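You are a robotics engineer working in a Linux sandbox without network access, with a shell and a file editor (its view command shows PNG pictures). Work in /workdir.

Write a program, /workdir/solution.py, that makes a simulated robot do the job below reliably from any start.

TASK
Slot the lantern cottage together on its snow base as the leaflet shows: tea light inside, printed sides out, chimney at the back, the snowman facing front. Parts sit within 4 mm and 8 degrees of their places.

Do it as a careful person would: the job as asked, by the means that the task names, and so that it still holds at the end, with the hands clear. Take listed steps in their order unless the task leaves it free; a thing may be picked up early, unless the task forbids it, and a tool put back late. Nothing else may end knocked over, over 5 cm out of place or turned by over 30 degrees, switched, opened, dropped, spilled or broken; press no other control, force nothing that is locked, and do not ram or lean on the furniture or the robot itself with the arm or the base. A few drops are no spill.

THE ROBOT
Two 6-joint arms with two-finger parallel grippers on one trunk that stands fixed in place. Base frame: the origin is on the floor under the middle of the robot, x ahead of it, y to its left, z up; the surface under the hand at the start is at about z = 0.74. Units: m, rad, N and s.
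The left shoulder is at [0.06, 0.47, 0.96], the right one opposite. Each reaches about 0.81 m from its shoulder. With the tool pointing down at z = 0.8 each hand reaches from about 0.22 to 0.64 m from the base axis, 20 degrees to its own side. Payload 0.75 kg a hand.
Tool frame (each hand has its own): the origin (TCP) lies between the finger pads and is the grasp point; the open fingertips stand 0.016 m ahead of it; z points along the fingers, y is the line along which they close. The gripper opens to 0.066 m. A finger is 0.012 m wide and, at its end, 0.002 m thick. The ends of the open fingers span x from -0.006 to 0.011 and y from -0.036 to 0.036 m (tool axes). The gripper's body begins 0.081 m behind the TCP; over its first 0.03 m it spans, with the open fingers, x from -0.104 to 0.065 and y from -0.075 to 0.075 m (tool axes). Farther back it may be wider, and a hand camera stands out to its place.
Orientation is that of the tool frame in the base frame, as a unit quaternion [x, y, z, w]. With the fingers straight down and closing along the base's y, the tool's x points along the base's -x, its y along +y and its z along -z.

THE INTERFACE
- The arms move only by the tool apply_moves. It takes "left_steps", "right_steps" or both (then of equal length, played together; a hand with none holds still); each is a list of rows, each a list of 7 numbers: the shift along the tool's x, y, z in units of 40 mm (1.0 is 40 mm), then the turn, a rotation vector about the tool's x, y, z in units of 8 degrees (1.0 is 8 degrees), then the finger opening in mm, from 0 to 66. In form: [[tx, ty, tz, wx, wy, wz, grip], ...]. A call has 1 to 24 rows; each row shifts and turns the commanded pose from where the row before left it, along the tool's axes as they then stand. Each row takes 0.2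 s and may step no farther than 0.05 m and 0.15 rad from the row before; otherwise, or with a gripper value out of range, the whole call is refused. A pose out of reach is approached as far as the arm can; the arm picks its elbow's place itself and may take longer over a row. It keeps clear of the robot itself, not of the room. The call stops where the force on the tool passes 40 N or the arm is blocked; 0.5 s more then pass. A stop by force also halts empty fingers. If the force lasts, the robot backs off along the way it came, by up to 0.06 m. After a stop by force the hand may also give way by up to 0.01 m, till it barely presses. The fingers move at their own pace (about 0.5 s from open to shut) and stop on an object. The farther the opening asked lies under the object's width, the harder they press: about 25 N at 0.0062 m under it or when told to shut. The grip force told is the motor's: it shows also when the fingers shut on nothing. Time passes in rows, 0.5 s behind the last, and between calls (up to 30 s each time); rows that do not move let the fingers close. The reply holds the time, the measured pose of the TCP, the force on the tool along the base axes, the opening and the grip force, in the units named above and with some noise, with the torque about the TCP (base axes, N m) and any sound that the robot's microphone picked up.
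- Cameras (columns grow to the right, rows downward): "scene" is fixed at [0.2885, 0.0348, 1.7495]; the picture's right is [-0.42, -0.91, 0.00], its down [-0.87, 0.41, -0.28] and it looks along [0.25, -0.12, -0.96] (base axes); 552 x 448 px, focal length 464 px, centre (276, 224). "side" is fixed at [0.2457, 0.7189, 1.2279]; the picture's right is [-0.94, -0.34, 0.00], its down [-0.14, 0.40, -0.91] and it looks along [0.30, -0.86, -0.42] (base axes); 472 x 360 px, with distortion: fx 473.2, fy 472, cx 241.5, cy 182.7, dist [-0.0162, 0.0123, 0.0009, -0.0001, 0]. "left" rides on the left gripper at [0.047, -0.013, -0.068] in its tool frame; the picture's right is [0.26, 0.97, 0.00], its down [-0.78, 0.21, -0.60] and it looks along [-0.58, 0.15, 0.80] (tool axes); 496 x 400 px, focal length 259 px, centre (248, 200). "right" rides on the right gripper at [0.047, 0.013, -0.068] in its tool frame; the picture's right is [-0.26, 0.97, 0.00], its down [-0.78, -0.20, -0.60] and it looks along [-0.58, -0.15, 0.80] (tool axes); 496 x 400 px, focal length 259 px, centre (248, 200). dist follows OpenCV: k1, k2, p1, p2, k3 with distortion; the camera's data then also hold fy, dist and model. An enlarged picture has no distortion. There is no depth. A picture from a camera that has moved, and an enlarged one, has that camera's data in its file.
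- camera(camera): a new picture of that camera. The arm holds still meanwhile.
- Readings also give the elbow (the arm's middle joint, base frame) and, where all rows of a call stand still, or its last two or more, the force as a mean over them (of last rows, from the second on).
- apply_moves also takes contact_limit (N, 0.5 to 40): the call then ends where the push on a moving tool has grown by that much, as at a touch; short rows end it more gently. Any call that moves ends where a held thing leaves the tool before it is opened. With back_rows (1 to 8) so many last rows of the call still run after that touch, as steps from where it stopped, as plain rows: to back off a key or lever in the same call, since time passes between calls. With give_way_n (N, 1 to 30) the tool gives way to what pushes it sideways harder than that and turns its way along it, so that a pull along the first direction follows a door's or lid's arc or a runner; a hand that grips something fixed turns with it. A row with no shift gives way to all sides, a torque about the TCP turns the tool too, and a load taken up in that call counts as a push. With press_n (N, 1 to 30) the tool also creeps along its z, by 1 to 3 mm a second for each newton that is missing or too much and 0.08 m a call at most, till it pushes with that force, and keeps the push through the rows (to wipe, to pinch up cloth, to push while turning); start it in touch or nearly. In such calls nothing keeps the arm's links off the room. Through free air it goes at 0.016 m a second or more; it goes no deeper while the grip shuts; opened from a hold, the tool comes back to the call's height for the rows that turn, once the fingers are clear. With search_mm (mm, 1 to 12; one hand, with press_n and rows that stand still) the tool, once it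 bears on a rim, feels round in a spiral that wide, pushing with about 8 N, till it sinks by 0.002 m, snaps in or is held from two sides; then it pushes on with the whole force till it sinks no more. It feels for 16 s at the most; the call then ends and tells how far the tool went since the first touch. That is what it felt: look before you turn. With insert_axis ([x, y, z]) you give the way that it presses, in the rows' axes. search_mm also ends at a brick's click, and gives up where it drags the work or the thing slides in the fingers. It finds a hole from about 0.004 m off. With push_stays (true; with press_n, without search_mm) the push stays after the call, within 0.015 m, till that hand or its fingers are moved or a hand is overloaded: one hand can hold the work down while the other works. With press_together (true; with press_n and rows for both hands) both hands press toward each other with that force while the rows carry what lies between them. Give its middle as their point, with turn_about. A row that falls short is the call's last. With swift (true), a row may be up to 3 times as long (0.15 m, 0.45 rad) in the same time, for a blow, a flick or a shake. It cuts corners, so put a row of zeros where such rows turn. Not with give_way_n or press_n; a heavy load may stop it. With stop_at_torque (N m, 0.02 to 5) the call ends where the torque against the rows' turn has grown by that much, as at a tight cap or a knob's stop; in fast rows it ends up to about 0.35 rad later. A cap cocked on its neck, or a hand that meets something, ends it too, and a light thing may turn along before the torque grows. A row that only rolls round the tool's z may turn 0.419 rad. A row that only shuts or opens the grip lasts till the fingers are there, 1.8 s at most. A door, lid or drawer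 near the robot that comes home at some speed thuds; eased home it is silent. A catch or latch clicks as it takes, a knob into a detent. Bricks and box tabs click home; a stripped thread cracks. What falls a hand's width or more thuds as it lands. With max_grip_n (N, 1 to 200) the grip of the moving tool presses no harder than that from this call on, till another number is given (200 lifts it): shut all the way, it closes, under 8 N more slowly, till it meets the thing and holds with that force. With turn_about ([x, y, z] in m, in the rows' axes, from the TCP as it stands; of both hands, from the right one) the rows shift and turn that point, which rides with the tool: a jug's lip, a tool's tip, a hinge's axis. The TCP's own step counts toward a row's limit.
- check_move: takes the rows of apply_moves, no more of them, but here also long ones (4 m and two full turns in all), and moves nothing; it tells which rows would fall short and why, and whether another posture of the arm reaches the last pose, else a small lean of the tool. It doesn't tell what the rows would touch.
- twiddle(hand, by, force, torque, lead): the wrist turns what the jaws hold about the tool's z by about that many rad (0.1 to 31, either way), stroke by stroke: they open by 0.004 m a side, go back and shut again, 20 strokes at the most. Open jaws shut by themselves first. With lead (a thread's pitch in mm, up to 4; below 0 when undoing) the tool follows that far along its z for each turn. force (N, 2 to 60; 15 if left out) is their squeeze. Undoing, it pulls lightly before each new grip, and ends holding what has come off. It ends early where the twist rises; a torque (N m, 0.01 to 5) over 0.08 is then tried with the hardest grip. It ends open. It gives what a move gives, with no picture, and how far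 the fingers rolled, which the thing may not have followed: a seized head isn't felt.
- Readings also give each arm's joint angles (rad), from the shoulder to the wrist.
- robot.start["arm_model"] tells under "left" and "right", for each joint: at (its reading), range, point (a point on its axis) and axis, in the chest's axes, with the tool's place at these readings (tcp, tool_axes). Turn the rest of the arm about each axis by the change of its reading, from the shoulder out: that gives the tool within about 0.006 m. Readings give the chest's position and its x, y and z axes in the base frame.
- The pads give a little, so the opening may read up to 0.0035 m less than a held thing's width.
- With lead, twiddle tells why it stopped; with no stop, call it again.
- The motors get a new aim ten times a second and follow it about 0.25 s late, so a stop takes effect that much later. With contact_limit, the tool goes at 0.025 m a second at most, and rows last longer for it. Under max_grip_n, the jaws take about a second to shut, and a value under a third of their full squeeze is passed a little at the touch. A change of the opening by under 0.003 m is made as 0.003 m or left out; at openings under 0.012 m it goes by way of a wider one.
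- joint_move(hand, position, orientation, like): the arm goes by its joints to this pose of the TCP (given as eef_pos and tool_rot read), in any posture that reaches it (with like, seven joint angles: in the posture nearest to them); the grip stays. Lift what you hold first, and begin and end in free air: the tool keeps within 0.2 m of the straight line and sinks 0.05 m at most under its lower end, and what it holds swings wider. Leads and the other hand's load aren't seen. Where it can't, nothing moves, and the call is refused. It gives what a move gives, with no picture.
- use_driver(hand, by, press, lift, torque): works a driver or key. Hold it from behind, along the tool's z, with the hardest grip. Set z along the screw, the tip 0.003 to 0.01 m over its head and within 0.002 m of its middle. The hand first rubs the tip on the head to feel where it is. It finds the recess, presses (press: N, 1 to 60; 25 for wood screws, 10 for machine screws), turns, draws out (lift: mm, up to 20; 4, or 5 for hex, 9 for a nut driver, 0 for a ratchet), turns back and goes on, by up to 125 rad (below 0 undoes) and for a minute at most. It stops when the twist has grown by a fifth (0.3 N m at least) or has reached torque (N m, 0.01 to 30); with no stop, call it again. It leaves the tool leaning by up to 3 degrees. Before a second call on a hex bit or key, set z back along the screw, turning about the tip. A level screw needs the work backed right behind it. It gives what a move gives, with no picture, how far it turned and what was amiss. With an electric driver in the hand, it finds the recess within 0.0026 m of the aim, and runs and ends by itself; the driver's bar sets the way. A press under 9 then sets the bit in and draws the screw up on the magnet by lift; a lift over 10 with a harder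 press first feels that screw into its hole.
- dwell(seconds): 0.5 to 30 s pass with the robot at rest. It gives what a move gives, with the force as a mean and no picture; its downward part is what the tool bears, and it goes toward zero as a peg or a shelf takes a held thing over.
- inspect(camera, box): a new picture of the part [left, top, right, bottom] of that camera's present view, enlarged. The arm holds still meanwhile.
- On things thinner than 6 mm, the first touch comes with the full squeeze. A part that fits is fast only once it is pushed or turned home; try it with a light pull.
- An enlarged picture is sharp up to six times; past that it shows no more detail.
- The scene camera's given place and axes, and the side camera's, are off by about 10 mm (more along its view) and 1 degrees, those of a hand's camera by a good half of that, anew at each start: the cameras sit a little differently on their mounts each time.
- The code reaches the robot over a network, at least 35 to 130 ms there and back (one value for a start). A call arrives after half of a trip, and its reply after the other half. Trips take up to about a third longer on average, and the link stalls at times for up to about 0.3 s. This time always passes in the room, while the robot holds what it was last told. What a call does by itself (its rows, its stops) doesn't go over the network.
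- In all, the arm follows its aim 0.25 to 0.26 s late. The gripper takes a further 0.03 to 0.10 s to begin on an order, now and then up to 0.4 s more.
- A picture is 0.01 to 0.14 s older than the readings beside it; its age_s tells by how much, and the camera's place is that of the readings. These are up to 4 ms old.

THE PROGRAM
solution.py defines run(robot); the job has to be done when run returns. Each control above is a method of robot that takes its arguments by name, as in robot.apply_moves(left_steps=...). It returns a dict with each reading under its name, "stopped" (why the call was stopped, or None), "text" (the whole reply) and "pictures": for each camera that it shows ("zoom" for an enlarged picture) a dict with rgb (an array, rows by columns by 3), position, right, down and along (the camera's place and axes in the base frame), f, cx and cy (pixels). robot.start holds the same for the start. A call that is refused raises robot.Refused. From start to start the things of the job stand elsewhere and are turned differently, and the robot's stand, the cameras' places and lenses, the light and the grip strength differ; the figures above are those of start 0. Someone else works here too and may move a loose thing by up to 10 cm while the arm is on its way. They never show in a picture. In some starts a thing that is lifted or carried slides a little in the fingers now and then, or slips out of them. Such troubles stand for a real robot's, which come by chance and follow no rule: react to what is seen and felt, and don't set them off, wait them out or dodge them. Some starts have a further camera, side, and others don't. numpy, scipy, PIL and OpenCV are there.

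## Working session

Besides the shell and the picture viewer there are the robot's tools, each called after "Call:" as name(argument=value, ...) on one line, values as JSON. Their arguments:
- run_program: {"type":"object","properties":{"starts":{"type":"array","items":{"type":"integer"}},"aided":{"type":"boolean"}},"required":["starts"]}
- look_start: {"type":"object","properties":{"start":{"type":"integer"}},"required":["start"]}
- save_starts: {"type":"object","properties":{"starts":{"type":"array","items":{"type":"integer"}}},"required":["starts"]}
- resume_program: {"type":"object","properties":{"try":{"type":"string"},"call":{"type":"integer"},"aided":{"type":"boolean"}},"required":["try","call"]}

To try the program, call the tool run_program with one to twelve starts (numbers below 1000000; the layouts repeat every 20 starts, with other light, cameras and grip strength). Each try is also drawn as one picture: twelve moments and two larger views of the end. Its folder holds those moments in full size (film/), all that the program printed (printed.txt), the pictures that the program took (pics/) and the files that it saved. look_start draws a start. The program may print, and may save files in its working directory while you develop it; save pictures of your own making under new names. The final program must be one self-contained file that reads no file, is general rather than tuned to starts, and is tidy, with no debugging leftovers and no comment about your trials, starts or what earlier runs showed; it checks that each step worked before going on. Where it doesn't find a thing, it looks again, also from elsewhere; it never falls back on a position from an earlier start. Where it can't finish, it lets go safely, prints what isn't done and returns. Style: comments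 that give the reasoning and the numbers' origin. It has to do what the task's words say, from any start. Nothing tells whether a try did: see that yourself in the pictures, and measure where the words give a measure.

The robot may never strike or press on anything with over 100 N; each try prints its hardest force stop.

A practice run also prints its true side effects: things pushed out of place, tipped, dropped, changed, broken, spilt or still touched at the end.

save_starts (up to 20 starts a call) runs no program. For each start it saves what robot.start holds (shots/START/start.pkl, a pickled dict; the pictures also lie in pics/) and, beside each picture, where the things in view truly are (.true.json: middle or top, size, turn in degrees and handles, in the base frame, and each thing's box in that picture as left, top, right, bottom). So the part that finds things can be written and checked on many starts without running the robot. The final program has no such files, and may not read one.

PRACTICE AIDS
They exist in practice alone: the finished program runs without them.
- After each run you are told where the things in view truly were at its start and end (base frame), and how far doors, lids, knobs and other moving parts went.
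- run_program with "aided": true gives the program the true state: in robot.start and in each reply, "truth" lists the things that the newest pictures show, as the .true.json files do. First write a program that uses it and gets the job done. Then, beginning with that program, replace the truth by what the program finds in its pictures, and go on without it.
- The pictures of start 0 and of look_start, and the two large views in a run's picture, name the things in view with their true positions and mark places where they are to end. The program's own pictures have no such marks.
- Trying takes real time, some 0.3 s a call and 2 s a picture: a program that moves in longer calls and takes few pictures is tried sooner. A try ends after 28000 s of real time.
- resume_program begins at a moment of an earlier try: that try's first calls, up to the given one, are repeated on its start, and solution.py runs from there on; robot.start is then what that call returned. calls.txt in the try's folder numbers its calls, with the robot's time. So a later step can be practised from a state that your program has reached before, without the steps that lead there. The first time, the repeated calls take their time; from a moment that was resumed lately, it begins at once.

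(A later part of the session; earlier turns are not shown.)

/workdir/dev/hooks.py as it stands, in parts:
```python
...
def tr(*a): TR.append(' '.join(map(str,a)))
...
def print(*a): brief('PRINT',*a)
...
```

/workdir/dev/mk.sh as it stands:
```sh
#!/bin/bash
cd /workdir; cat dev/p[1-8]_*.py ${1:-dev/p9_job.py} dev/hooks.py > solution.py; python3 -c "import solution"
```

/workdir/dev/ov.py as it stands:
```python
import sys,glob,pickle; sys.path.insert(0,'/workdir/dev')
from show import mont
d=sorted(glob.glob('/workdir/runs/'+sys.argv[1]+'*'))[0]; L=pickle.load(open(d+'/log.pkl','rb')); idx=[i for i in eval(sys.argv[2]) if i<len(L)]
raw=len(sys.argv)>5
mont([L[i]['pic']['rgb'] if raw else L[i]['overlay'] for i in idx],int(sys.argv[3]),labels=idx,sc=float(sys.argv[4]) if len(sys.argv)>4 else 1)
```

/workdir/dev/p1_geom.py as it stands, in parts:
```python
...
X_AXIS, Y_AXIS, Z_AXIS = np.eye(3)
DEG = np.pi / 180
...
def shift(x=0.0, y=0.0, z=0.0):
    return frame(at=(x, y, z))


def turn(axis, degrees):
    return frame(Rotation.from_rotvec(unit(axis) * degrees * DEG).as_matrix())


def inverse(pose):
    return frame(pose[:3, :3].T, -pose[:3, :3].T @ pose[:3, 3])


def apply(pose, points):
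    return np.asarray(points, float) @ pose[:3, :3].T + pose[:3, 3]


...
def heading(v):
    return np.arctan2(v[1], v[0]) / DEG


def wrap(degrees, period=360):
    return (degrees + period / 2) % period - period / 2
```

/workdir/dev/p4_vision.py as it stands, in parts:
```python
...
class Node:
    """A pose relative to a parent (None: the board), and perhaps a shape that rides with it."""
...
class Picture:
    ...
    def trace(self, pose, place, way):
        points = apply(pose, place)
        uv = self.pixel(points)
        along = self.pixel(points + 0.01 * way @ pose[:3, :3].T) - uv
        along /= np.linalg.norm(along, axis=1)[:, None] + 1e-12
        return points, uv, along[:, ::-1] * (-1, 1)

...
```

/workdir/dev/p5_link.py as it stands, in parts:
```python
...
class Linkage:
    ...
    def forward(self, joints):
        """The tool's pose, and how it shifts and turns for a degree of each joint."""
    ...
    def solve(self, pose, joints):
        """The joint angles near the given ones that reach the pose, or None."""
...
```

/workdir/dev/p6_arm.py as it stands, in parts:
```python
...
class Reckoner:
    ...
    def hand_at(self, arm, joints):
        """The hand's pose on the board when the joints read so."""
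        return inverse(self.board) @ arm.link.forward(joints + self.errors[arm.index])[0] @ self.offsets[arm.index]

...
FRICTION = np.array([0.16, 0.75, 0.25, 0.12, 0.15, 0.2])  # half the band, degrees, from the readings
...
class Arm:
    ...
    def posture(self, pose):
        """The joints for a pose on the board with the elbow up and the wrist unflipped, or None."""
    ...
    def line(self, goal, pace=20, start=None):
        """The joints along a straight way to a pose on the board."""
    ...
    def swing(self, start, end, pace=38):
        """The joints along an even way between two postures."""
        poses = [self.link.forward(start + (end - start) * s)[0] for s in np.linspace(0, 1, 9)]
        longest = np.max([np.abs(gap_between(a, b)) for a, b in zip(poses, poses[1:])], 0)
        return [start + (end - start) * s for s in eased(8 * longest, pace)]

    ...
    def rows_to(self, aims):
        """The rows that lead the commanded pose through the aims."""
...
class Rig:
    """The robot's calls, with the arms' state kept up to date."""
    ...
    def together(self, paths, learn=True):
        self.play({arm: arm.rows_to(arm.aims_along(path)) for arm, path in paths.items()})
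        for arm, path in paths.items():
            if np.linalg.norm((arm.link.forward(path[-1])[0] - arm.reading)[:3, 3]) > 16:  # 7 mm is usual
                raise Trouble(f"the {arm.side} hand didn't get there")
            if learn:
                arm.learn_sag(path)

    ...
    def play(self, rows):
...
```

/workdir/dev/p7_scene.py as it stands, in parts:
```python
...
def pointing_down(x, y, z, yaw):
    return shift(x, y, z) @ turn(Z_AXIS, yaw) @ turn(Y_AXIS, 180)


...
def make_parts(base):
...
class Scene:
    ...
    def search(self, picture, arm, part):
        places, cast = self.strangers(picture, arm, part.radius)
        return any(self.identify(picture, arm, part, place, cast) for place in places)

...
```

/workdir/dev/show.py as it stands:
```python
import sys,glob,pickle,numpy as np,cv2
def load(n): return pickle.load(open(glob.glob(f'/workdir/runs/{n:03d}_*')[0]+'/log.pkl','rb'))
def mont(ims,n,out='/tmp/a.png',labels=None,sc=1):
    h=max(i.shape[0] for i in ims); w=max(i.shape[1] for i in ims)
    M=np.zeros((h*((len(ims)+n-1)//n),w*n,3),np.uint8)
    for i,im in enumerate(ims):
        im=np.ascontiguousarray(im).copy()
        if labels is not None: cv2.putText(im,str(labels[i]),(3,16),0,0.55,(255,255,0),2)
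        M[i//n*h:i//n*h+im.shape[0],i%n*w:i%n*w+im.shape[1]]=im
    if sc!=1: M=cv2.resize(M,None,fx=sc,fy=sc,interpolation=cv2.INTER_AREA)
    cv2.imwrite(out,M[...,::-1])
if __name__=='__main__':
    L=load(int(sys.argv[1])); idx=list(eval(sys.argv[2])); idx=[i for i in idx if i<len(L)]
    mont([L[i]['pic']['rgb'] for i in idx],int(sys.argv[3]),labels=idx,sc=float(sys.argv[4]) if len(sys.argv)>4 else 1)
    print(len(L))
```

```bash
cd /workdir; grep -E "\*\*\*|^seat|^grasp|sits.*False|^slide|  slide|review" runs/029_start20/trace.txt | cut -c1-150
```

```text
grasp c17 t19 roof lean 6
slide c31 t49 [464.  158.2 753.5  -0.1   0.1   1.8]
  slide c46 board [463.  153.2 751.5  -0.1   0.1   1.7]
grasp c46 t82 tea light lean 0
seat c52 t98 tea light [24.7  0.3 14.5]
grasp c77 t127 door gable lean 0
seat c83 t137 door gable [-5.9 -0.1 14.5]
grasp c98 t158 back gable lean 0
seat c105 t173 back gable [57.1 -0.1 14.6]
grasp c119 t193 right wall lean 0
seat c127 t206 right wall [ 25.8 -40.7  14.6]
*** regfail 34
grasp c142 t232 left wall lean 0
seat c148 t244 left wall [25.7 40.3 14.5]
*** regfail 40
review c161 t262 
  sits c164 door gable False [ 4.3  0.5  0.  -0.5  5.1 -0.1]
  sits c164 back gable False [-4.9 -0.2 -0.4  0.3 -4.9  0. ]
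  sits c167 door gable False [ 3.8  0.2 -0.2  0.1  5.4  0.1]
  sits c167 back gable False [-4.8 -0.1 -1.1  0.5 -4.2 -0.1]
  review c167 False
grasp c167 t271 door gable lean 6
  sits c176 door gable False [ 4.2 -0.2  0.2  0.   4.9  0.2]
grasp c176 t285 door gable lean 5
grasp c186 t300 back gable lean 4
review c197 t316 
  review c200 True
grasp c200 t319 roof lean 0
seat c206 t332 roof [25.6 -0.2 68.6]
grasp c217 t347 chimney lean 0
seat c225 t360 chimney [ 49.5   0.  129. ]
  sits c275 chimney False [ 3.3  0.5 -0.3 -0.4  0.8  0.1]
grasp c275 t419 chimney lean 1
seat c282 t428 chimney [ 46.5  -0.2 128.9]
  sits c285 roof False [ 5.1 -0.1 -1.1 -0.1 -0.1  0.1]
*** seat TROUBLE the roof has left its place
*** PRINT chimney: the roof has left its place
review c294 t448 
  review c297 False
review c300 t459 
  sits c303 door gable False [ 2.8  0.3 -0.  -0.4  4.3 -0.4]
  sits c306 door gable False [ 1.9 -0.2 -0.5  0.5  3.5  0. ]
  review c306 False
*** PRINT door gable: the left arm can't bring it to its place
*** PRINT door gable: the left arm can't bring it to its place
*** PRINT door gable: the left arm can't bring it to its place
*** PRINT door gable: the left arm can't bring it to its place
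*** PRINT door gable: the left arm can't bring it to its place
*** PRINT door gable: the left arm can't bring it to its place
*** PRINT the door gable doesn't get to its place
grasp c306 t471 roof lean 0
grasp c321 t499 door gable lean 4
review c333 t523 
  review c336 True
grasp c336 t526 roof lean 0
seat c342 t537 roof [25.1 -0.3 68.6]
grasp c353 t554 chimney lean 0
seat c360 t570 chimney [ 50.   -0.3 129.1]
review c373 t590 
  review c376 True
slide c376 t596 [ 464.  -236.8  753.5   -0.1    0.1    1.8]
  slide c393 board [ 464.2 -235.   749.8    0.     0.2    0.9]
grasp c393 t627 tall fir foot lean 0
seat c399 t640 tall fir foot [25.5 87.5 14.5]
grasp c414 t668 short fir foot lean 15
seat c423 t687 short fir foot [ 15.5 -88.4  14.7]
grasp c436 t703 tall fir top lean 0
seat c443 t718 tall fir top [25.8 87.8 14.7]
grasp c467 t753 short fir top lean 15
seat c473 t766 short fir top [ 15.8 -87.9  14.6]
grasp c495 t794 snowman lean 15
*** travel TROUBLE there is no clear way for the right arm
*** PRINT snowman: there is no clear way for the right arm
grasp c497 t798 snowman lean 0
seat c503 t809 snowman [-51.6 -55.   14.5]
grasp c517 t828 fence lean 15
seat c523 t839 fence [-54.7  59.8  14.4]
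slide c535 t857 [564.  -36.8 753.5  -0.1   0.1   1.8]
  slide c551 board [562.4 -40.2 748.5   0.1   0.2   2.1]
review c551 t888 
  review c554 True
*** PRINT The cottage is built.
```

```bash
cd /workdir; cat > dev/seats.py <<'E'
import re,sys,glob,numpy as np
np.set_printoptions(precision=1,suppress=True,linewidth=200)
V=lambda s:[np.array(x.split(),float) for x in re.findall(r'\[([-\d. e+]+)\]',s)]
for f in sorted(glob.glob('/workdir/runs/'+sys.argv[1]+'*/trace.txt')):
    cur=None; out=[]
    for l in open(f):
        if l.startswith('seat'):
            name=re.match(r'seat c\d+ t\d+ ([a-z ]+) ',l)[1]; cur=dict(name=name,place=V(l)[0],tries=[]); out.append(cur)
        elif l.startswith(('let_go','grasp','recover')): cur=None
        elif cur and l.startswith('  settle'): cur['tries'].append(dict(n=len(V(l)),miss=V(l)[-1],s=[]))
        elif cur and l.startswith('  sink') and cur['tries']: cur['tries'][-1]['s'].append(V(l)[0])
    print(f.split('/')[-2],' '.join(f"{c['name'].replace(' fir ','')[:6].replace(' ','')}:"+''.join(str(t['n']) for t in c['tries']) for c in out))
    if len(sys.argv)>2:
        for c in out:
            if re.search(sys.argv[2],c['name']):
                for t in c['tries'][:4]: print('    ',c['name'][:5],'at',-t['miss'],'->',*[s-[*c['place'][:2],0] for s in t['s']])
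E
python3 dev/seats.py 02[79] "gable"; python3 dev/ov.py 029_start21 "[17,18,19,20,22,24]" 3
```

```text
027_start0 teali:2 doorg:1 backg:5 right:3 leftw:3 roof:2 chimne:54 tallfo:2 shortf:2 tallto:22 shortt:12
     door  at [ 0.3 -0.7  1.2] -> [ 0.  -2.2 10. ] [-0.1 -2.2  7.6]
     back  at [0.4 0.1 0.9] -> [-0.5  0.1 10.3] [ 0.6 -0.3  6.5]
027_start11 teali:5 doorg:3 backg:3 right:6 leftw:2 roof:6 chimne:1 tallfo:4 shortf:3 tallto:52 shortt:32 snowma:3 fence:2 roof:4 chimne:2
     door  at [0.1 0.5 0.5] -> [-0.1 -0.5  8.7] [ 0.5 -0.7  6.9] [ 2.4 -1.2  6.8]
     back  at [ 0.1  0.1 -0.7] -> [-0.1 -0.4  8. ] [ 0.6 -0.4  6.4]
027_start18 teali:2 doorg:2 backg:2 right:2 leftw:2 roof:6 chimne:2 roof:6 chimne:43 leftw:2 roof:6 roof:5 chimne:23 roof:6662 chimne:45324116 chimne:53533234 chimne:22211361 chimne:53333233 chimne:25243153 chimne:42222223
     door  at [-0.3  0.7 -0.5] -> [0.3 0.3 8.6] [ 1.4 -0.4  7.7]
     back  at [-0.5  0.2  0.2] -> [0.1 0.8 8.9] [1.2 0.  6.7] [ 1.6 -0.2  6.6]
027_start2 teali:3 doorg:3 backg:5 right:3 leftw:323 roof:2 chimne:6313334 tallfo:2 shortf:1 tallto:312 shortt:43 snowma:5 fence:5
     door  at [-0.7  0.9  0.4] -> [ 0.2 -0.1  9.4] [ 0.5 -0.8  6.6]
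     back  at [-0.7  0.6 -0.6] -> [-0.1  0.2  6.9] [ 0.7 -0.4  6.5]
029_start20 teali:222 doorg:4 backg:2 right:2 leftw:2 roof:2 chimne:344432 chimne: roof:2 chimne:2 tallfo:3 shortf:2 tallto:23 shortt:24 snowma:3 fence:2
     door  at [-0.2  0.  -0.9] -> [ 0.5 -0.6  7.4] [ 0.8 -0.6  7.3]
     back  at [-0.3 -0.4 -0.4] -> [-0.3  0.4  9.2] [ 1.1 -0.2  6.1]
029_start21 teali:5 doorg:22243333 doorg:23266366 doorg:6666
     door  at [ 0.7 -0.1  0.5] -> [ 1.   0.1 13.8] [ 1.7 -3.2 12.5] [ 1.3 -4.4 12.1]
     door  at [-0.3  0.7  0.2] -> [ 1.6 -0.8 12.2] [ 2.2 -2.2 11.6] [ 2.6 -2.5 11.6]
     door  at [-0.4  0.7 -0.6] -> [ 1.3  0.6 13.1] [ 1.3 -1.3 12.3] [ 2.4 -1.7 12.3]
     door  at [-0.1 -0.1 -0.4] -> [ 1.4 -2.4 12.8] [ 2.5 -3.4 12.6] [ 3.1 -3.7 12.4]
     door  at [ 0.4  0.1 -0.1] -> [ 3.9 -1.2 17.1]
     door  at [0.6 0.1 1. ] -> [ 5.7 -1.8 18.1]
     door  at [-0.1  0.6  0.6] -> [ 4.4 -0.4 17.9]
     door  at [ 1.9 -1.4  2. ] -> [ 5.8 -5.4 19.2]
     door  at [ 0.7 -1.8  3.3] -> [ 3.4 -7.4 20. ]
     door  at [ 0.1 -2.4  4.3] -> [ 1.4 -7.9 21.2]
     door  at [ 1.7 -1.2  6.7] -> [ 3.7 -4.8 23.5]
     door  at [-0.7 -3.   8.1] -> [ -0.2 -11.7  22.7] [ -0.4 -15.4  20.7] [ -1.1 -16.2  19.7]
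029_start27 teali:2 doorg:4 backg:3 right:3 leftw:5 roof:3 chimne:32433 tallfo:2 shortf:2 tallto:22 shortt:13 snowma:2 fence:4
     door  at [ 0.3  0.7 -0.1] -> [0.2 0.  8.8] [ 0.  -0.2  5.7]
     back  at [ 0.1 -0.8  0.2] -> [-0.4 -0.2  7.1] [ 0.2 -0.3  6.2]
029_start30 teali:2 doorg:22251663 doorg:23534232 backg:1 right:3 leftw:4 roof:1 chimne:33 tallfo:5 shortf:3 tallto:32 shortt:22 snowma:2 fence:3
     door  at [ 0.5 -0.6 -0.2] -> [ 1.6 -1.5 13.4] [ 1.4 -3.5 12.6] [ 1.4 -6.5 11.1]
     door  at [-0.9  0.8  0.7] -> [ 3.  -1.  17.6]
     door  at [-0.1 -0.3  0.8] -> [ 1.8 -1.7 14.2] [ 1.7 -4.1 12.9] [ 2.9 -4.3 12.7]
     door  at [ 0.5 -0.3  1.7] -> [ 7.3 -2.5 18.4]
     door  at [ 0.1  0.8 -0.2] -> [ 0.7 -4.5 15. ] [ 1.1 -5.5 14.5]
     door  at [ 0.   0.1 -1.4] -> [ 2.5 -0.6 14.1] [ 2.8 -0.9 14.1]
     door  at [-0.4  0.9 -1.2] -> [ 0.7 -2.2 14.5] [ 1.5 -2.9 14.1]
     door  at [-0.7 -0.5  1.4] -> [ 0.5 -3.5 14.1] [ 1.6 -4.  13.8] [ 2.4 -4.4 13.9]
     back  at [-0.4  0.3  1.4] -> [-0.3  0.  10.5] [0.  0.1 6.8]
029_start38 teali:4 doorg:2 backg:2 right:33 leftw:2 roof:5 chimne:41 tallfo:6 shortf:2 tallto:33 shortt:22 snowma:2 fence:2
     door  at [-0.7 -0.1 -0.4] -> [ 1.1 -0.8 13.9] [ 0.7 -0.8  6.1]
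     back  at [-0.8  0.6 -0.6] -> [0.2 0.3 7.4] [0.2 0.2 6.6] [ 0.9 -0.1  6.7]
029_start39 teali:3 doorg:3 backg:1 right:5 leftw:2 roof:1 chimne:4 tallfo:2 shortf:1 tallto:22 shortt:23 snowma:2 fence:3
     door  at [ 0.9 -0.6  1.4] -> [0.5 0.3 8.5] [0.  0.2 7.2]
     back  at [-0.3  0.7 -0.4] -> [ 0.5 -0.1  9.1] [ 0.9 -0.7  7.2]
```

View /tmp/a.png

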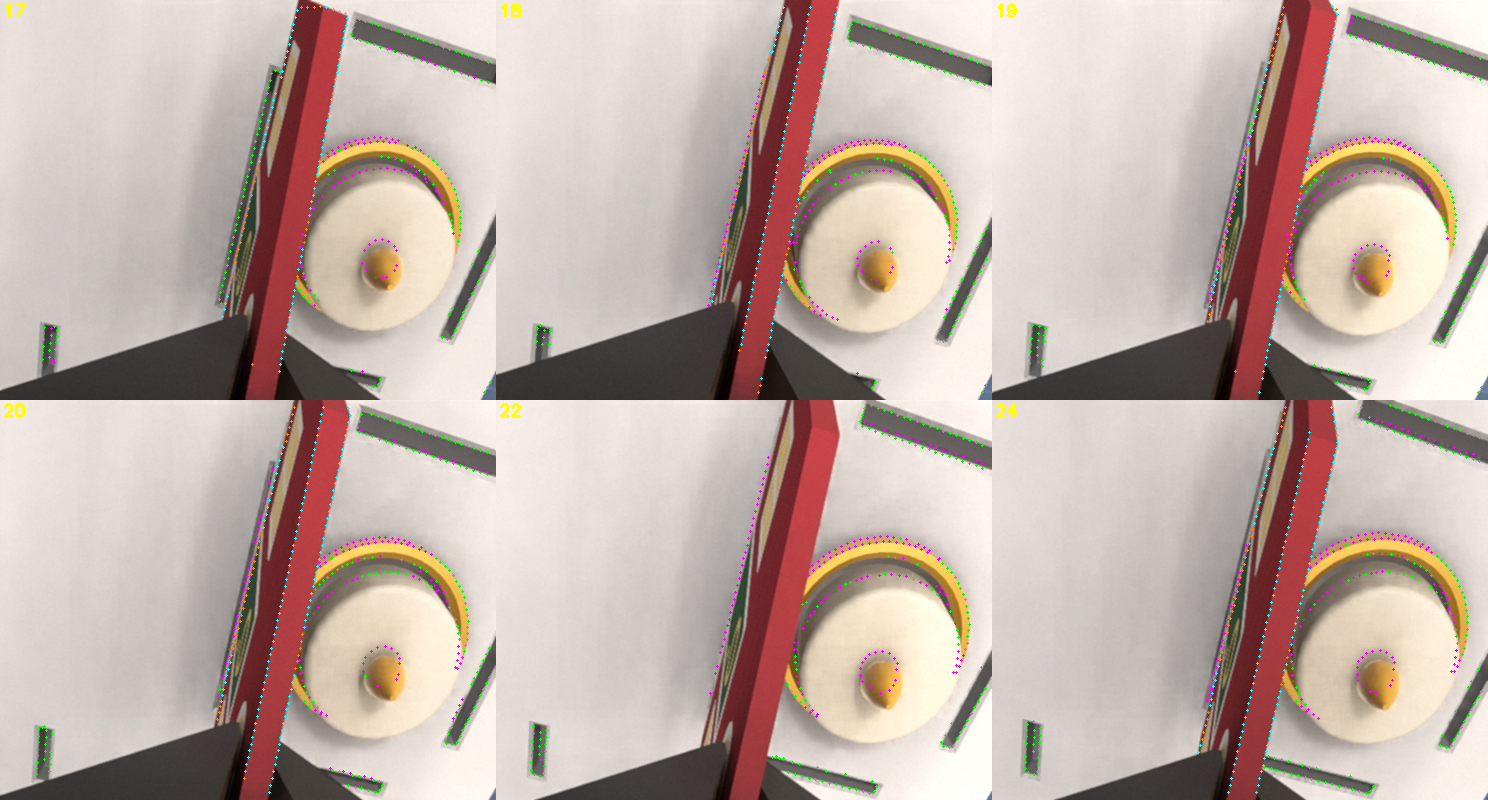

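```bash
cd /workdir; cat > dev/bias.py <<'E'
exec(open('/workdir/dev/dv.py').read())
np.set_printoptions(precision=1)
NM={'door gable':'door gable','back gable':'back gable','tall fir foot':'tall fir foot','short fir foot':'short fir foot','snowman':'snowman','fence':'picket fence','chimney':'chimney','roof':'snowy roof','tea light':'battery tea light','tall fir top':'tall fir top','short fir top':'short fir top','right wall':'side wall','left wall':'side wall'}
P=make_parts(Node())
for name in sys.argv[2:]:
  A=[]
  for d in sorted(glob.glob('/workdir/runs/'+sys.argv[1]+'*')):
    L=pickle.load(open(d+'/log.pkl','rb')); out=[]
    for i,e in enumerate(L):
        if e.get('measure',{}).get('part')==name and e['after']['parts'][name][1] and e['truth']:
            st=e['after']; W=st['arms'][e['side']]['hand']@st['parts'][name][0]; W=inverse(st['base'])@W
            ts=[t for t in e['truth'] if t['name']==NM[name]]; b=[t for t in e['truth'] if t['name']=='snow base']
            if not b or not ts or abs(W[1,3])>120 or W[0,3]<-90: continue
            B=shift(*(np.array(b[0]['centre'][:2])*1000),750)@turn(Z_AXIS,b[0]['yaw']+90)
            est=apply(W,P[name].middle); cs=[apply(inverse(B),np.array(t['centre'])*1000) for t in ts]; k=np.argmin([np.linalg.norm(c-est) for c in cs]); t=ts[k]
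            out.append((i,est-cs[k],wrap(heading(W[:3,0])-(t['yaw']-b[0]['yaw']),90),np.arccos(W[2,2])/DEG,t['tilt']))
    if out:
        print(d[-11:],name,*[f'#{o[0]}{o[1]} y{o[2]:.1f} t{o[3]:.1f}/{o[4]};' for o in out[:3]]); A+=[o[1] for o in out[:3]]
  print(name,np.mean(A,0),np.std(A,0))
E
python3 dev/bias.py 02[79] "door gable" "back gable"
```

```text
/027_start0 door gable #21[0.1 0.3 0.4] y-0.1 t0.8/1; #22[ 0.5 -2.1  0.8] y0.0 t0.9/1;
027_start11 door gable #16[ 0.2 -0.1 -0.3] y-0.0 t0.7/0; #17[ 0.4 -0.7  0.4] y0.1 t0.5/0;
027_start18 door gable #25[0.3 0.6 1.9] y0.2 t1.2/1; #26[-0.1  0.2  1.8] y0.1 t0.1/0;
/027_start2 door gable #23[-0.   0.4 -0. ] y-0.2 t0.5/0; #24[0.6 0.5 0.4] y0.3 t0.3/0;
029_start20 door gable #23[-0.   0.2 -0.9] y-0.9 t1.2/1; #24[-0.1  0.5  0.3] y-0.8 t0.5/1;
029_start21 door gable #16[ 0.7 -0.2  0.2] y0.0 t0.8/1; #17[ 0.5 -0.2  0.9] y0.1 t1.2/1; #18[ 0.5 -0.9  1.3] y0.2 t3.2/5;
029_start27 door gable #21[ 0.5 -0.2 -0.8] y-0.2 t0.9/1; #22[ 0.9  0.7 -0.8] y0.0 t0.2/0;
029_start30 door gable #16[ 0.6 -1.2  0.5] y0.4 t0.9/1; #17[-0.4 -2.6  0.7] y-0.0 t1.2/1; #18[-0.3 -3.5  2.1] y0.1 t4.8/7;
029_start38 door gable #25[ 0.3 -0.1  0.4] y0.1 t0.6/0; #26[-0.2 -0.7  0.3] y-0.2 t1.1/0;
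029_start39 door gable #16[ 0.7 -0.3 -0.3] y-0.8 t0.6/0; #17[ 0.8 -0.2 -0.1] y-0.1 t0.4/1;
door gable [ 0.3 -0.4  0.4] [0.4 1.  0.8]
/027_start0 back gable #26[-0.3 -1.  -0.7] y-0.8 t0.8/1; #27[-0.2 -0.3  0.5] y-1.1 t0.4/1;
027_start11 back gable #21[-0.6 -0.9 -1.4] y-0.7 t1.2/1; #22[-0.4 -0.9 -0.4] y-0.6 t0.3/1;
027_start18 back gable #30[ 0.   0.1 -0. ] y0.3 t1.4/2; #31[0.2 0.6 0.1] y0.0 t0.6/1;
/027_start2 back gable #28[ 0.3 -0.1 -0.9] y0.1 t0.8/1; #29[ 0.4  0.  -0.2] y0.1 t0.5/1;
029_start20 back gable #28[-0.1 -0.  -0.3] y-0.9 t1.0/1; #29[-0.1 -0.5  0.2] y-0.8 t0.5/1;
029_start27 back gable #26[ 0.4  0.6 -1. ] y-0.4 t1.4/2; #27[-0.3  0.5  0.3] y0.1 t0.7/1;
029_start30 back gable #42[-0.4  0.1 -0.1] y0.6 t1.7/2; #43[-0.8  0.4  0.8] y0.1 t0.4/0;
029_start38 back gable #30[-0.6  0.2 -0.5] y-0.7 t1.1/1; #31[ 0.1 -0.2  0.9] y-0.1 t0.2/1;
029_start39 back gable #21[ 0.1 -0.8 -0.9] y-0.7 t1.5/2; #22[ 1.  -0.4  0.2] y-0.8 t0.0/0;
back gable [-0.1 -0.1 -0.2] [0.4 0.5 0.6]
```

```bash
cd /workdir; python3 dev/bias.py 029 chimney roof; for s in 20 27 30; do echo == $s; awk '/^seat.*chimney/{p=1} p{print} /sits.*chimney/{p=0}' runs/029_start$s/trace.txt | grep -vE "travel|sits.*roof|set_grip" | sed 's/  */ /g; s/F \[.*//' | cut -c1-170 | head -34; done
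```

```text
029_start20 chimney #62[ 0.8 -0.2  0.2] y-0.5 t0.4/1; #64[ 0.3 -0.3 -0.3] y-0.0 t0.8/1; #66[ 0.6 -0.4 -0.5] y-0.0 t0.3/1;
029_start27 chimney #58[-0.   0.3 -0.5] y-0.0 t0.8/1; #60[-0.5  0.9  0.4] y-0.1 t0.8/1; #62[-0.5  0.8  0.2] y0.0 t0.6/0;
029_start30 chimney #75[-0.3  0.5 -0.2] y0.2 t0.3/1; #77[-0.5  0.3  0.2] y0.2 t0.2/1; #79[-0.5  0.3 -0.3] y0.1 t0.3/1;
029_start38 chimney #66[0.1 0.  0.4] y0.2 t0.8/1; #68[0.1 0.2 0.4] y0.2 t0.5/0; #70[ 0.5  0.5 -0.3] y0.4 t0.2/1;
029_start39 chimney #52[ 0.3  0.3 -0.4] y-0.3 t0.6/1; #54[-0.  -0.2  0.1] y-0.3 t0.8/1;
chimney [ 0.   0.2 -0. ] [0.4 0.4 0.3]
029_start20 roof #57[-0.8  0.3  0.7] y-0.8 t1.0/1; #58[0.  0.2 0.4] y-1.1 t0.5/1; #92[-0.1 -0.1  0.6] y-0.9 t0.6/0;
029_start27 roof #53[0.7 0.4 0.8] y0.1 t1.2/1; #54[0.8 0.6 0.7] y0.3 t0.0/0;
029_start30 roof #70[-0.2 -0.1  0.2] y0.0 t1.1/1; #71[-0.5  0.4  0.4] y0.1 t0.6/1;
029_start38 roof #61[-0.  -0.6  0.9] y0.3 t0.5/1; #62[ 0.  -0.1  1.1] y0.2 t1.1/1;
029_start39 roof #47[0.5 0.4 0.5] y-0.2 t1.4/2; #48[ 1.1 -0.   0.9] y0.2 t0.6/1;
roof [0.1 0.1 0.7] [0.6 0.3 0.3]
== 20
seat c225 t360 chimney [ 49.5 0. 129. ]
 #62 c227 l z1.0 ok 0.92/331 dh [ 0.3 0.3 0.2 -0.1 0.1 -0. ] | chimney 0.75/24 [ 0. 0. -0. 0. -0.2 -0. ]
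 #63 c228 l z1.0 ok 0.94/256 dh [ 0.4 -0. 0.4 0. 0.1 0. ] | roof 0.95/79 [-0.1 0.1 0.1 0.1 -0.1 -0.1]
 #64 c230 l z2.5 ok 0.94/201 dh [-0.5 -0. -0.1 -0. -0.1 -0. ] | chimney 0.65/53 [ 0.1 0. -0.1 -0. 0.6 -0. ]
 settle c233 True [-0.6 -1.4 -5. ] [ 1. 1. -1.4] [0.4 0.4 1.8]
 sink c234 4.4 -> [ 50.1 -1.4 130.1] 
 #65 c236 l z1.0 ok 0.95/247 dh [-0.1 -0.1 -0.4 0. -0.1 0. ] | roof 0.95/77 [-0.1 -0.1 0.1 0.1 -0. -0. ]
 #66 c237 l z2.5 ok 0.92/203 dh [-0. -0. 0. -0. -0.1 -0. ] | chimney 0.67/52 [ 0. 0. -0.1 -0. 0.1 -0. ]
 settle c241 True [ 0.5 -1.5 -3.4] [-0.8 0.9 1.3] [-0.9 0.6 -0.1] [ 0.2 0.1 -0.4]
 sink c242 6.6 -> [ 49.7 -1.3 128.3] 
 #67 c244 l z1.0 ok 0.94/255 dh [-0. -0. -0.3 0. -0. -0. ] | roof 0.95/78 [-1.1 -0. -0.3 -0. -0.2 -0.1]
 #68 c245 l z2.5 ok 0.93/208 dh [-0. -0. -0.1 -0. -0. -0. ] | chimney 0.67/51 [-0. 0. 0. -0. -0. -0.]
 settle c249 True [-0.1 -1.1 -4.1] [ 1.5 -0.2 1.1] [ 0.9 -0.7 1. ] [ 0.2 0.3 -0.2]
 sink c250 6.4 -> [ 48.4 0.8 127.9] 
 #69 c252 l z1.0 ok 0.97/253 dh [-0.1 -0.1 -0.1 0. -0. -0. ] | roof 0.94/77 [-0.3 0.1 0.1 -0. 0. 0. ]
 #70 c253 l z2.5 ok 0.95/211 dh [-0.1 -0. 0.1 -0. -0. -0. ] | chimney 0.70/53 [-0. -0. 0. -0. -0. -0.]
 settle c257 True [ 0.7 -1.5 -2. ] [ 0.7 0.4 -0.8] [-1.4 0.4 -0.9] [-0. -0.3 0.2]
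 sink c258 6.0 -> [ 48.9 -2.4 129.6] 
 #71 c260 l z1.0 ok 0.94/250 dh [-0.1 -0.1 -0.2 0. -0. 0. ] | roof 0.98/79 [-0.6 0. -0.1 0. -0.1 -0. ]
 #72 c261 l z2.5 ok 0.90/199 dh [ 0. -0.1 -0.1 -0.1 -0. -0. ] | chimney 0.67/51 [-0. -0. 0.1 -0. -0. -0. ]
 settle c264 True [ 1.5 -1.3 -5. ] [-0.4 -1. -0.5] [-0.5 -0.3 1.3]
 sink c265 4.9 -> [ 49. -0.3 127.7] 
 #73 c267 l z1.0 ok 0.95/256 dh [ 0.1 0. -0.2 -0. -0. -0. ] | roof 0.98/79 [-0.4 -0.1 0. 0.1 -0. -0. ]
 #74 c268 l z2.5 ok 0.90/192 dh [ 0.3 -0. -0.4 -0. -0.2 0.1] | chimney 0.67/51 [-0. -0. 0. -0. 0. -0.]
 settle c270 True [ 1.5 -1.9 -3.2] [-0.4 -0.4 -1.6]
 sink c271 7.8 -> [ 46.9 -1.2 126. ] 
 sink c272 2.1 -> [ 45.8 -0.6 121.9] 
let_go c272 t416 err [ 3.5 0.8 -2.8 -1.1 -0.5 0.2]
 #75 c275 l z1.0 ok 0.91/323 dh [0.2 0.2 0. 0. 0.1 0. ] | chimney 0.86/18 [-0.3 -0.3 -0. 0.2 -0.3 0.1]
 sits c275 chimney False [ 3.3 0.5 -0.3 -0.4 0.8 0.1]
seat c282 t428 chimney [ 46.5 -0.2 128.9]
 #78 c284 l z1.0 ok 0.85/306 dh [ 0.2 -0. 0.5 -0. 0.1 0. ] | chimney 0.70/26 [-0.1 0. 0.2 -0. -0.1 -0. ]
 #79 c285 l z1.0 ok 0.94/256 dh [ 0.1 0.1 0.4 -0. 0. 0. ] | roof 0.94/80 [-2.8 -0.1 1.1 -0.1 0.6 0.1]
*** seat TROUBLE the roof has left its place
== 27
seat c212 t341 chimney [ 48.2 0.4 129. ]
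 #58 c214 l z1.0 ok 0.88/365 dh [-0.3 -0.2 -0.3 0. 0.1 0. ] | chimney 0.79/23 [-0. 0. -0. 0. 0.2 0. ]
 #59 c215 l z1.0 ok 0.90/313 dh [-0.4 -0.1 1.2 0.1 -0. 0. ] | roof 0.85/51 [ 0.1 0. 0.1 0.3 -0. 0. ]
 #60 c217 l z2.5 ok 0.84/200 dh [ 0.2 0.1 -0.6 -0.1 0.2 -0.1] | chimney 0.84/51 [-0. 0. -0. 0. -0.4 0. ]
 settle c220 True [ 0.3 -0.8 0.6] [-0.1 -1.1 1.1] [-0.7 0. -0.4]
 sink c221 6.6 -> [ 48.1 -2. 128.3] 
 #61 c223 l z1.0 ok 0.91/298 dh [-0. 0.1 -0.2 -0. -0. -0. ] | roof 0.73/55 [-0.1 0.1 0.1 -0.2 0.4 -0.1]
 #62 c224 l z2.5 ok 0.75/183 dh [ 0.1 -0. -0.2 -0.1 0. -0. ] | chimney 0.83/50 [0. 0. 0. 0. 0. 0.]
 settle c226 True [-0.7 -0.5 0.3] [ 0.6 -0.4 -0.2]
 sink c227 6.4 -> [ 48.5 -0.3 127.9] 
 #63 c229 l z1.0 ok 0.93/298 dh [-0.3 -0. -0.2 0. -0. -0. ] | roof 0.66/46 [-0.1 -0.1 0.2 -0.3 0.2 -0.3]
 #64 c230 l z2.5 ok 0.73/175 dh [ 0.3 -0.2 -0.1 -0.1 0. 0.1] | chimney 0.84/49 [0. 0. 0.1 0. 0. 0. ]
 settle c234 True [ 0.6 -2. 2.1] [-0. 1.3 -0.5] [-1.3 -0.1 -1.7] [0.1 0.1 0.6]
 sink c235 5.6 -> [ 48.2 1.4 128.1] 
 #65 c237 l z1.0 ok 0.90/292 dh [-0.4 0. -0.1 0. -0.1 0. ] | roof 0.61/43 [-0.9 -0.1 0.3 -0.3 -0.6 0.1]
 #66 c238 l z2.5 ok 0.70/161 dh [ 0.3 -0.3 -0.1 -0.2 0.1 0.2] | chimney 0.93/51 [-0. 0. -0. 0. 0. 0.]
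 settle c241 True [ 1.2 -1.3 1.5] [-1.6 1. 0. ] [-0.4 0.5 -0.9]
 sink c242 7.1 -> [ 47.2 -1.3 129. ] 
 #67 c244 l z1.0 ok 0.90/296 dh [-0.1 0.2 -0.2 -0. -0. -0. ] | roof 0.66/49 [-0.4 0. 0.2 0.1 0.2 0.3]
 #68 c245 l z2.5 ok 0.70/167 dh [ 0.2 -0.3 -0.3 -0.1 0. 0.1] | chimney 0.85/52 [0. 0. 0.1 0. 0. 0. ]
 settle c248 True [ 0.5 -1.2 -1.3] [-0.4 0.4 2.4] [-0.1 0.3 -0.6]
 sink c249 6.8 -> [ 47.2 0.5 125.9] 
 sink c250 1.1 -> [ 47.4 0.2 125.8] 
let_go c250 t386 err [ 1.7 -0.2 -6.8 -0.1 -0.4 0.1]
 #69 c253 l z1.0 ok 0.83/360 dh [-0.5 -0.1 0.1 -0. -0.1 -0.1] | chimney 0.87/13 [ 0.6 -0.6 -0.2 0.3 0.4 -0.2]
 sits c253 chimney True [ 1.4 -0.2 -1.2 0.2 -0.5 0.3]
== 30
seat c314 t466 chimney [ 49. -0.5 129.1]
 #75 c316 l z1.0 ok 0.94/289 dh [ 0.3 0.2 -0.1 -0.1 0.1 -0.1] | chimney 0.70/26 [ 0.1 -0. -0.1 -0. -0.2 0. ]
 #76 c317 l z1.0 ok 0.93/226 dh [ 0.1 0.1 0.1 -0. -0. -0. ] | roof 0.95/71 [-0.2 0. 0.2 0. 0. -0.1]
 #77 c319 l z2.5 ok 0.89/167 dh [-0.1 0.2 0.1 0.1 -0.1 0. ] | chimney 0.74/67 [-0.3 -0. 0.4 -0. 0.5 0. ]
 settle c322 True [-0.3 2.1 -1.6] [ 1.8 -2. 2.1] [-0. -0.5 -0.7]
 sink c323 6.9 -> [ 50.7 0.2 129.2] 
 #78 c325 l z1.0 ok 0.95/214 dh [ 0.3 -0. -0.1 -0. 0. 0. ] | roof 0.96/69 [-0.5 0. -0.1 -0. -0.1 -0.1]
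 #79 c326 l z2.5 ok 0.87/146 dh [ 0.3 0.1 0.2 0.1 -0. 0. ] | chimney 0.67/64 [-0. -0. 0. -0. -0. 0.]
 settle c329 True [ 1.5 -1.3 -0.6] [-0.6 1.4 1. ] [-0. 0.6 -1.4]
 sink c330 7.6 -> [ 49.7 -0.4 124.4] 
 sink c331 0.5 -> [ 49.9 -0.5 124.1] 
let_go c331 t488 err [-0.6 0.5 -5.1 -0.6 -0.3 1. ]
 #80 c334 l z1.0 ok 0.89/302 dh [ 0.1 0.2 -1. -0. -0.2 0.1] | chimney 0.69/20 [ 0.8 0.2 0.2 -0.2 0.6 0.4]
 sits c334 chimney True [ 0. 0.3 -0.9 0.2 -0.3 0.6]
```

```bash
cd /workdir; cat > dev/x5.py <<'E'
class Job:
    def __init__(s,*a): s.parts={}; s.rig=Rig(*a)
    def review(s): pass
    def locate_board(s): pass
def run(robot):
    job=Job(robot,shift(405,0,750)); rig=job.rig; rng=np.random.default_rng(0); R=lambda a: np.round(a,2).tolist(); DATA=[]
    def cmd(Q): rig.play({a:a.rows_to([a.link.forward(q)[0] for q in qs]) for a,qs in Q.items()})
    def jac(a,pt):
        sp=[apply(rig.reckoner.hand_at(a,a.joints+s),pt) for s in np.r_[np.zeros((1,6)),.1*np.eye(6)]]
        return sp[0],(np.array(sp[1:])-sp[0]).T/.1
    for label,goals,pts in (('A',{rig.left:pointing_down(107,154,164,0),rig.right:pointing_down(25,-150,110,90)},(30,70)),
                        ('B',{rig.left:pointing_down(-14,120,110,90),rig.right:pointing_down(20,-200,160,0)},(90,70))):
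        rig.together({a:a.swing(a.joints,a.posture(shift(z=25)@g)) for a,g in goals.items()}); rig.together({a:a.line(g,8) for a,g in goals.items()})
        pt={a:np.array([0,0,z]) for a,z in zip(goals,pts)}; P={a:apply(a.hand.pose,pt[a])-[0,0,6] for a in goals}
        for a in goals: tr(label,a.side,a.joints,R(a.sag),R(jac(a,pt[a])[1][:,:5].T))
        C={a:a.link.solve(a.aim,a.joints) for a in goals}; top={a:a.joints[1] for a in goals}
        def miss(a,G):
            p,J=jac(a,pt[a]); s=J[:,1]; return np.r_[(G-p-s*(G[2]-p[2])/s[2])[:2],p[2]-G[2]]
        for nm,ru,prof,centre in (('fast',(.35,.7),(1,1,.4,0),0),('slow',(.35,.7),(1,1,.7,.45,.2,0),0),('ctr',(.35,.7),(1,1,.4,0),1),('big',(.7,1.2),(1,1,.55,.2,0),0)):
            E={a:[] for a in goals}; D={a:[] for a in goals}; Z={a:[] for a in goals}; Qe={a:[] for a in goals}; bias={a:np.zeros(6) for a in goals}
            for k in range(5):
                G={a:P[a]+[*rng.uniform(-1.5,1.5,2),0] for a in goals}
                for stroke in range(2):
                    Q={}; want={}
                    for a in goals:
                        p,J=jac(a,pt[a]); w=a.joints.copy(); w[2:4]+=np.linalg.solve(J[:,1:4],G[a]-p)[1:]; want[a]=w
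                        sg=np.array([np.sign(J[2,2]),1]); Q[a]=[]
                        for s in prof:
                            c=C[a].copy(); c[2:4]=w[2:4]+a.sag[2:4]+sg*(np.array(ru)*s+FRICTION[2:4]*(1 if s==1 else -1)); Q[a].append(c)
                        C[a]=Q[a][-1]
                    cmd(Q)
                    for a in goals: E[a].append(miss(a,G[a])); Qe[a].append((a.joints-want[a])[1:4])
                m0={a:miss(a,G[a]) for a in goals}; zs={a:[] for a in goals}
                for step in range(2):
                    Q={}
                    for a in goals:
                        p,J=jac(a,pt[a]); c=C[a].copy(); 
                        if centre: c[2:4]=a.joints[2:4]+a.sag[2:4]
                        if step==0: c[1]=a.joints[1]+a.sag[1]+FRICTION[1]
                        Q[a]=[c+np.eye(6)[1]*s*(-5/J[2,1]) for s in (.33,.67,1)]; C[a]=Q[a][-1]
                    cmd(Q)
                    for a in goals: zs[a].append(miss(a,G[a])[2])
                for a in goals: D[a].append(miss(a,G[a])[:2]-m0[a][:2]); Z[a].append(np.diff([m0[a][2],*zs[a]]))
                Q={}
                for a in goals:
                    c=C[a].copy(); c[1]=top[a]+a.sag[1]-FRICTION[1]-1; d=c.copy(); d[1]=top[a]+a.sag[1]+FRICTION[1]; Q[a]=[c,c,c,d-np.eye(6)[1]*.5,d]; C[a]=d
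                cmd(Q)
            for a in goals:
                tr(label,nm,a.side[0],'land',np.mean(E[a],0),R(np.std(E[a],0)[:2]),'q',R(np.mean(Qe[a],0)),R(np.std(Qe[a],0)),'drift',R(np.mean(D[a],0)),R(np.std(D[a],0)),'z',*np.array(Z[a]))
E
bash dev/mk.sh dev/x5.py
```

```text
(no output)
```

Call:
run_program(starts=[20,21,27])

```text
start 20: the program ran to its end; ended at 299 s after 204 calls; force stops 0; side effects: none; picture: runs/030_start20/film.png
truly, at the start (base frame, m): back gable middle [0.65, 0.245, 0.807], turned -90.0 degrees; door gable middle [0.65, 0.14, 0.807], turned -90.0 degrees; side wall middle [0.57, 0.245, 0.788], turned -90.0 degrees; side wall middle [0.57, 0.15, 0.788], turned -90.0 degrees; tall fir foot middle [0.65, -0.225, 0.786], turned -90.0 degrees; tall fir top middle [0.65, -0.32, 0.801], turned -90.0 degrees; short fir foot middle [0.57, -0.225, 0.78], turned -90.0 degrees; short fir top middle [0.57, -0.32, 0.791], turned -90.0 degrees; picket fence middle [0.48, -0.23, 0.774], turned -90.0 degrees; snowman middle [0.48, -0.32, 0.783], turned -90.0 degrees; battery tea light middle [0.45, 0.127, 0.767], turned 114.0 degrees; snowy roof middle [0.441, 0.217, 0.775], turned 172.0 degrees; chimney middle [0.445, -0.11, 0.768], turned -90.0 degrees; blue project board middle [0.55, -0.04, 0.751], turned -90.0 degrees; snow base middle [0.57, -0.04, 0.759], turned -90.0 degrees
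truly, at the end (base frame, m): back gable middle [0.65, 0.245, 0.807], turned -90.0 degrees; door gable middle [0.65, 0.14, 0.807], turned -90.0 degrees; side wall middle [0.57, 0.245, 0.788], turned -90.0 degrees; side wall middle [0.57, 0.15, 0.788], turned -90.0 degrees; tall fir foot middle [0.65, -0.225, 0.786], turned -90.0 degrees; tall fir top middle [0.65, -0.32, 0.801], turned -90.0 degrees; short fir foot middle [0.57, -0.225, 0.78], turned -90.0 degrees; short fir top middle [0.57, -0.32, 0.791], turned -90.0 degrees; picket fence middle [0.48, -0.23, 0.774], turned -90.0 degrees; snowman middle [0.48, -0.32, 0.783], turned -90.0 degrees; battery tea light middle [0.45, 0.127, 0.767], turned 114.0 degrees; snowy roof middle [0.441, 0.217, 0.775], turned 172.0 degrees; chimney middle [0.445, -0.11, 0.768], turned -90.0 degrees; blue project board middle [0.55, -0.04, 0.751], turned -90.0 degrees; snow base middle [0.57, -0.04, 0.759], turned -90.0 degrees; leaflet middle [0.832, 0.032, 0.873], turned -87.0 degrees

{'apply_moves': 359} placed 0 real 363 cpu 4 sim 298 calls 204 pics 0

start 21: the program ran to its end; ended at 290 s after 204 calls; force stops 0; side effects: none; picture: runs/030_start21/film.png
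truly, at the start (base frame, m): back gable middle [0.5, 0.245, 0.807], turned -90.0 degrees; door gable middle [0.5, 0.14, 0.807], turned -90.0 degrees; side wall middle [0.42, 0.245, 0.788], turned -90.0 degrees; side wall middle [0.42, 0.15, 0.788], turned -90.0 degrees; tall fir foot middle [0.5, -0.225, 0.786], turned -90.0 degrees; tall fir top middle [0.5, -0.32, 0.801], turned -90.0 degrees; short fir foot middle [0.42, -0.225, 0.78], turned -90.0 degrees; short fir top middle [0.42, -0.32, 0.791], turned -90.0 degrees; picket fence middle [0.33, -0.23, 0.774], turned -90.0 degrees; snowman middle [0.33, -0.32, 0.783], turned -90.0 degrees; battery tea light middle [0.302, 0.137, 0.767], turned -130.0 degrees; snowy roof middle [0.32, 0.23, 0.78], turned -90.0 degrees; chimney middle [0.317, -0.126, 0.764], turned 28.0 degrees; snow base middle [0.42, -0.04, 0.759], turned -90.0 degrees; blue project board middle [0.4, -0.04, 0.751], turned -90.0 degrees
truly, at the end (base frame, m): back gable middle [0.5, 0.245, 0.807], turned -90.0 degrees; door gable middle [0.5, 0.14, 0.807], turned -90.0 degrees; side wall middle [0.42, 0.245, 0.788], turned -90.0 degrees; side wall middle [0.42, 0.15, 0.788], turned -90.0 degrees; tall fir foot middle [0.5, -0.225, 0.786], turned -90.0 degrees; tall fir top middle [0.5, -0.32, 0.801], turned -90.0 degrees; short fir foot middle [0.42, -0.225, 0.78], turned -90.0 degrees; short fir top middle [0.42, -0.32, 0.791], turned -90.0 degrees; picket fence middle [0.33, -0.23, 0.774], turned -90.0 degrees; snowman middle [0.33, -0.32, 0.783], turned -90.0 degrees; battery tea light middle [0.302, 0.137, 0.767], turned -130.0 degrees; snowy roof middle [0.32, 0.23, 0.78], turned -90.0 degrees; chimney middle [0.317, -0.126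, 0.764], turned 28.0 degrees; snow base middle [0.42, -0.04, 0.759], turned -90.0 degrees; blue project board middle [0.4, -0.04, 0.751], turned -90.0 degrees; leaflet middle [0.697, -0.025, 0.873], turned -84.0 degrees

{'apply_moves': 356} placed 0 real 360 cpu 4 sim 290 calls 204 pics 0

start 27: the program ran to its end; ended at 296 s after 204 calls; force stops 0; side effects: none; picture: runs/030_start27/film.png
truly, at the start (base frame, m): back gable middle [0.6, 0.145, 0.807], turned -90.0 degrees; door gable middle [0.6, 0.04, 0.807], turned -90.0 degrees; side wall middle [0.52, 0.145, 0.788], turned -90.0 degrees; side wall middle [0.52, 0.05, 0.788], turned -90.0 degrees; tall fir foot middle [0.6, -0.325, 0.786], turned -90.0 degrees; tall fir top middle [0.6, -0.42, 0.801], turned -90.0 degrees; short fir foot middle [0.52, -0.325, 0.78], turned -90.0 degrees; short fir top middle [0.52, -0.42, 0.791], turned -90.0 degrees; picket fence middle [0.43, -0.33, 0.774], turned -90.0 degrees; snowman middle [0.43, -0.42, 0.783], turned -90.0 degrees; battery tea light middle [0.415, 0.025, 0.767], turned 90.0 degrees; snowy roof middle [0.353, 0.12, 0.775], turned 2.0 degrees; chimney middle [0.395, -0.21, 0.768], turned -90.0 degrees; blue project board middle [0.5, -0.14, 0.751], turned -90.0 degrees; snow base middle [0.52, -0.14, 0.759], turned -90.0 degrees
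truly, at the end (base frame, m): back gable middle [0.6, 0.145, 0.807], turned -90.0 degrees; door gable middle [0.6, 0.04, 0.807], turned -90.0 degrees; side wall middle [0.52, 0.145, 0.788], turned -90.0 degrees; side wall middle [0.52, 0.05, 0.788], turned -90.0 degrees; tall fir foot middle [0.6, -0.325, 0.786], turned -90.0 degrees; tall fir top middle [0.6, -0.42, 0.801], turned -90.0 degrees; short fir foot middle [0.52, -0.325, 0.78], turned -90.0 degrees; short fir top middle [0.52, -0.42, 0.791], turned -90.0 degrees; picket fence middle [0.43, -0.33, 0.774], turned -90.0 degrees; snowman middle [0.43, -0.42, 0.783], turned -90.0 degrees; battery tea light middle [0.415, 0.025, 0.767], turned 90.0 degrees; snowy roof middle [0.353, 0.12, 0.775], turned 2.0 degrees; chimney middle [0.395, -0.21, 0.768], turned -90.0 degrees; snow base middle [0.52, -0.14, 0.759], turned -90.0 degrees; blue project board middle [0.5, -0.14, 0.751], turned -90.0 degrees; leaflet middle [0.788, -0.176, 0.873], turned -87.0 degrees

{'apply_moves': 356} placed 0 real 360 cpu 4 sim 296 calls 204 pics 0
```

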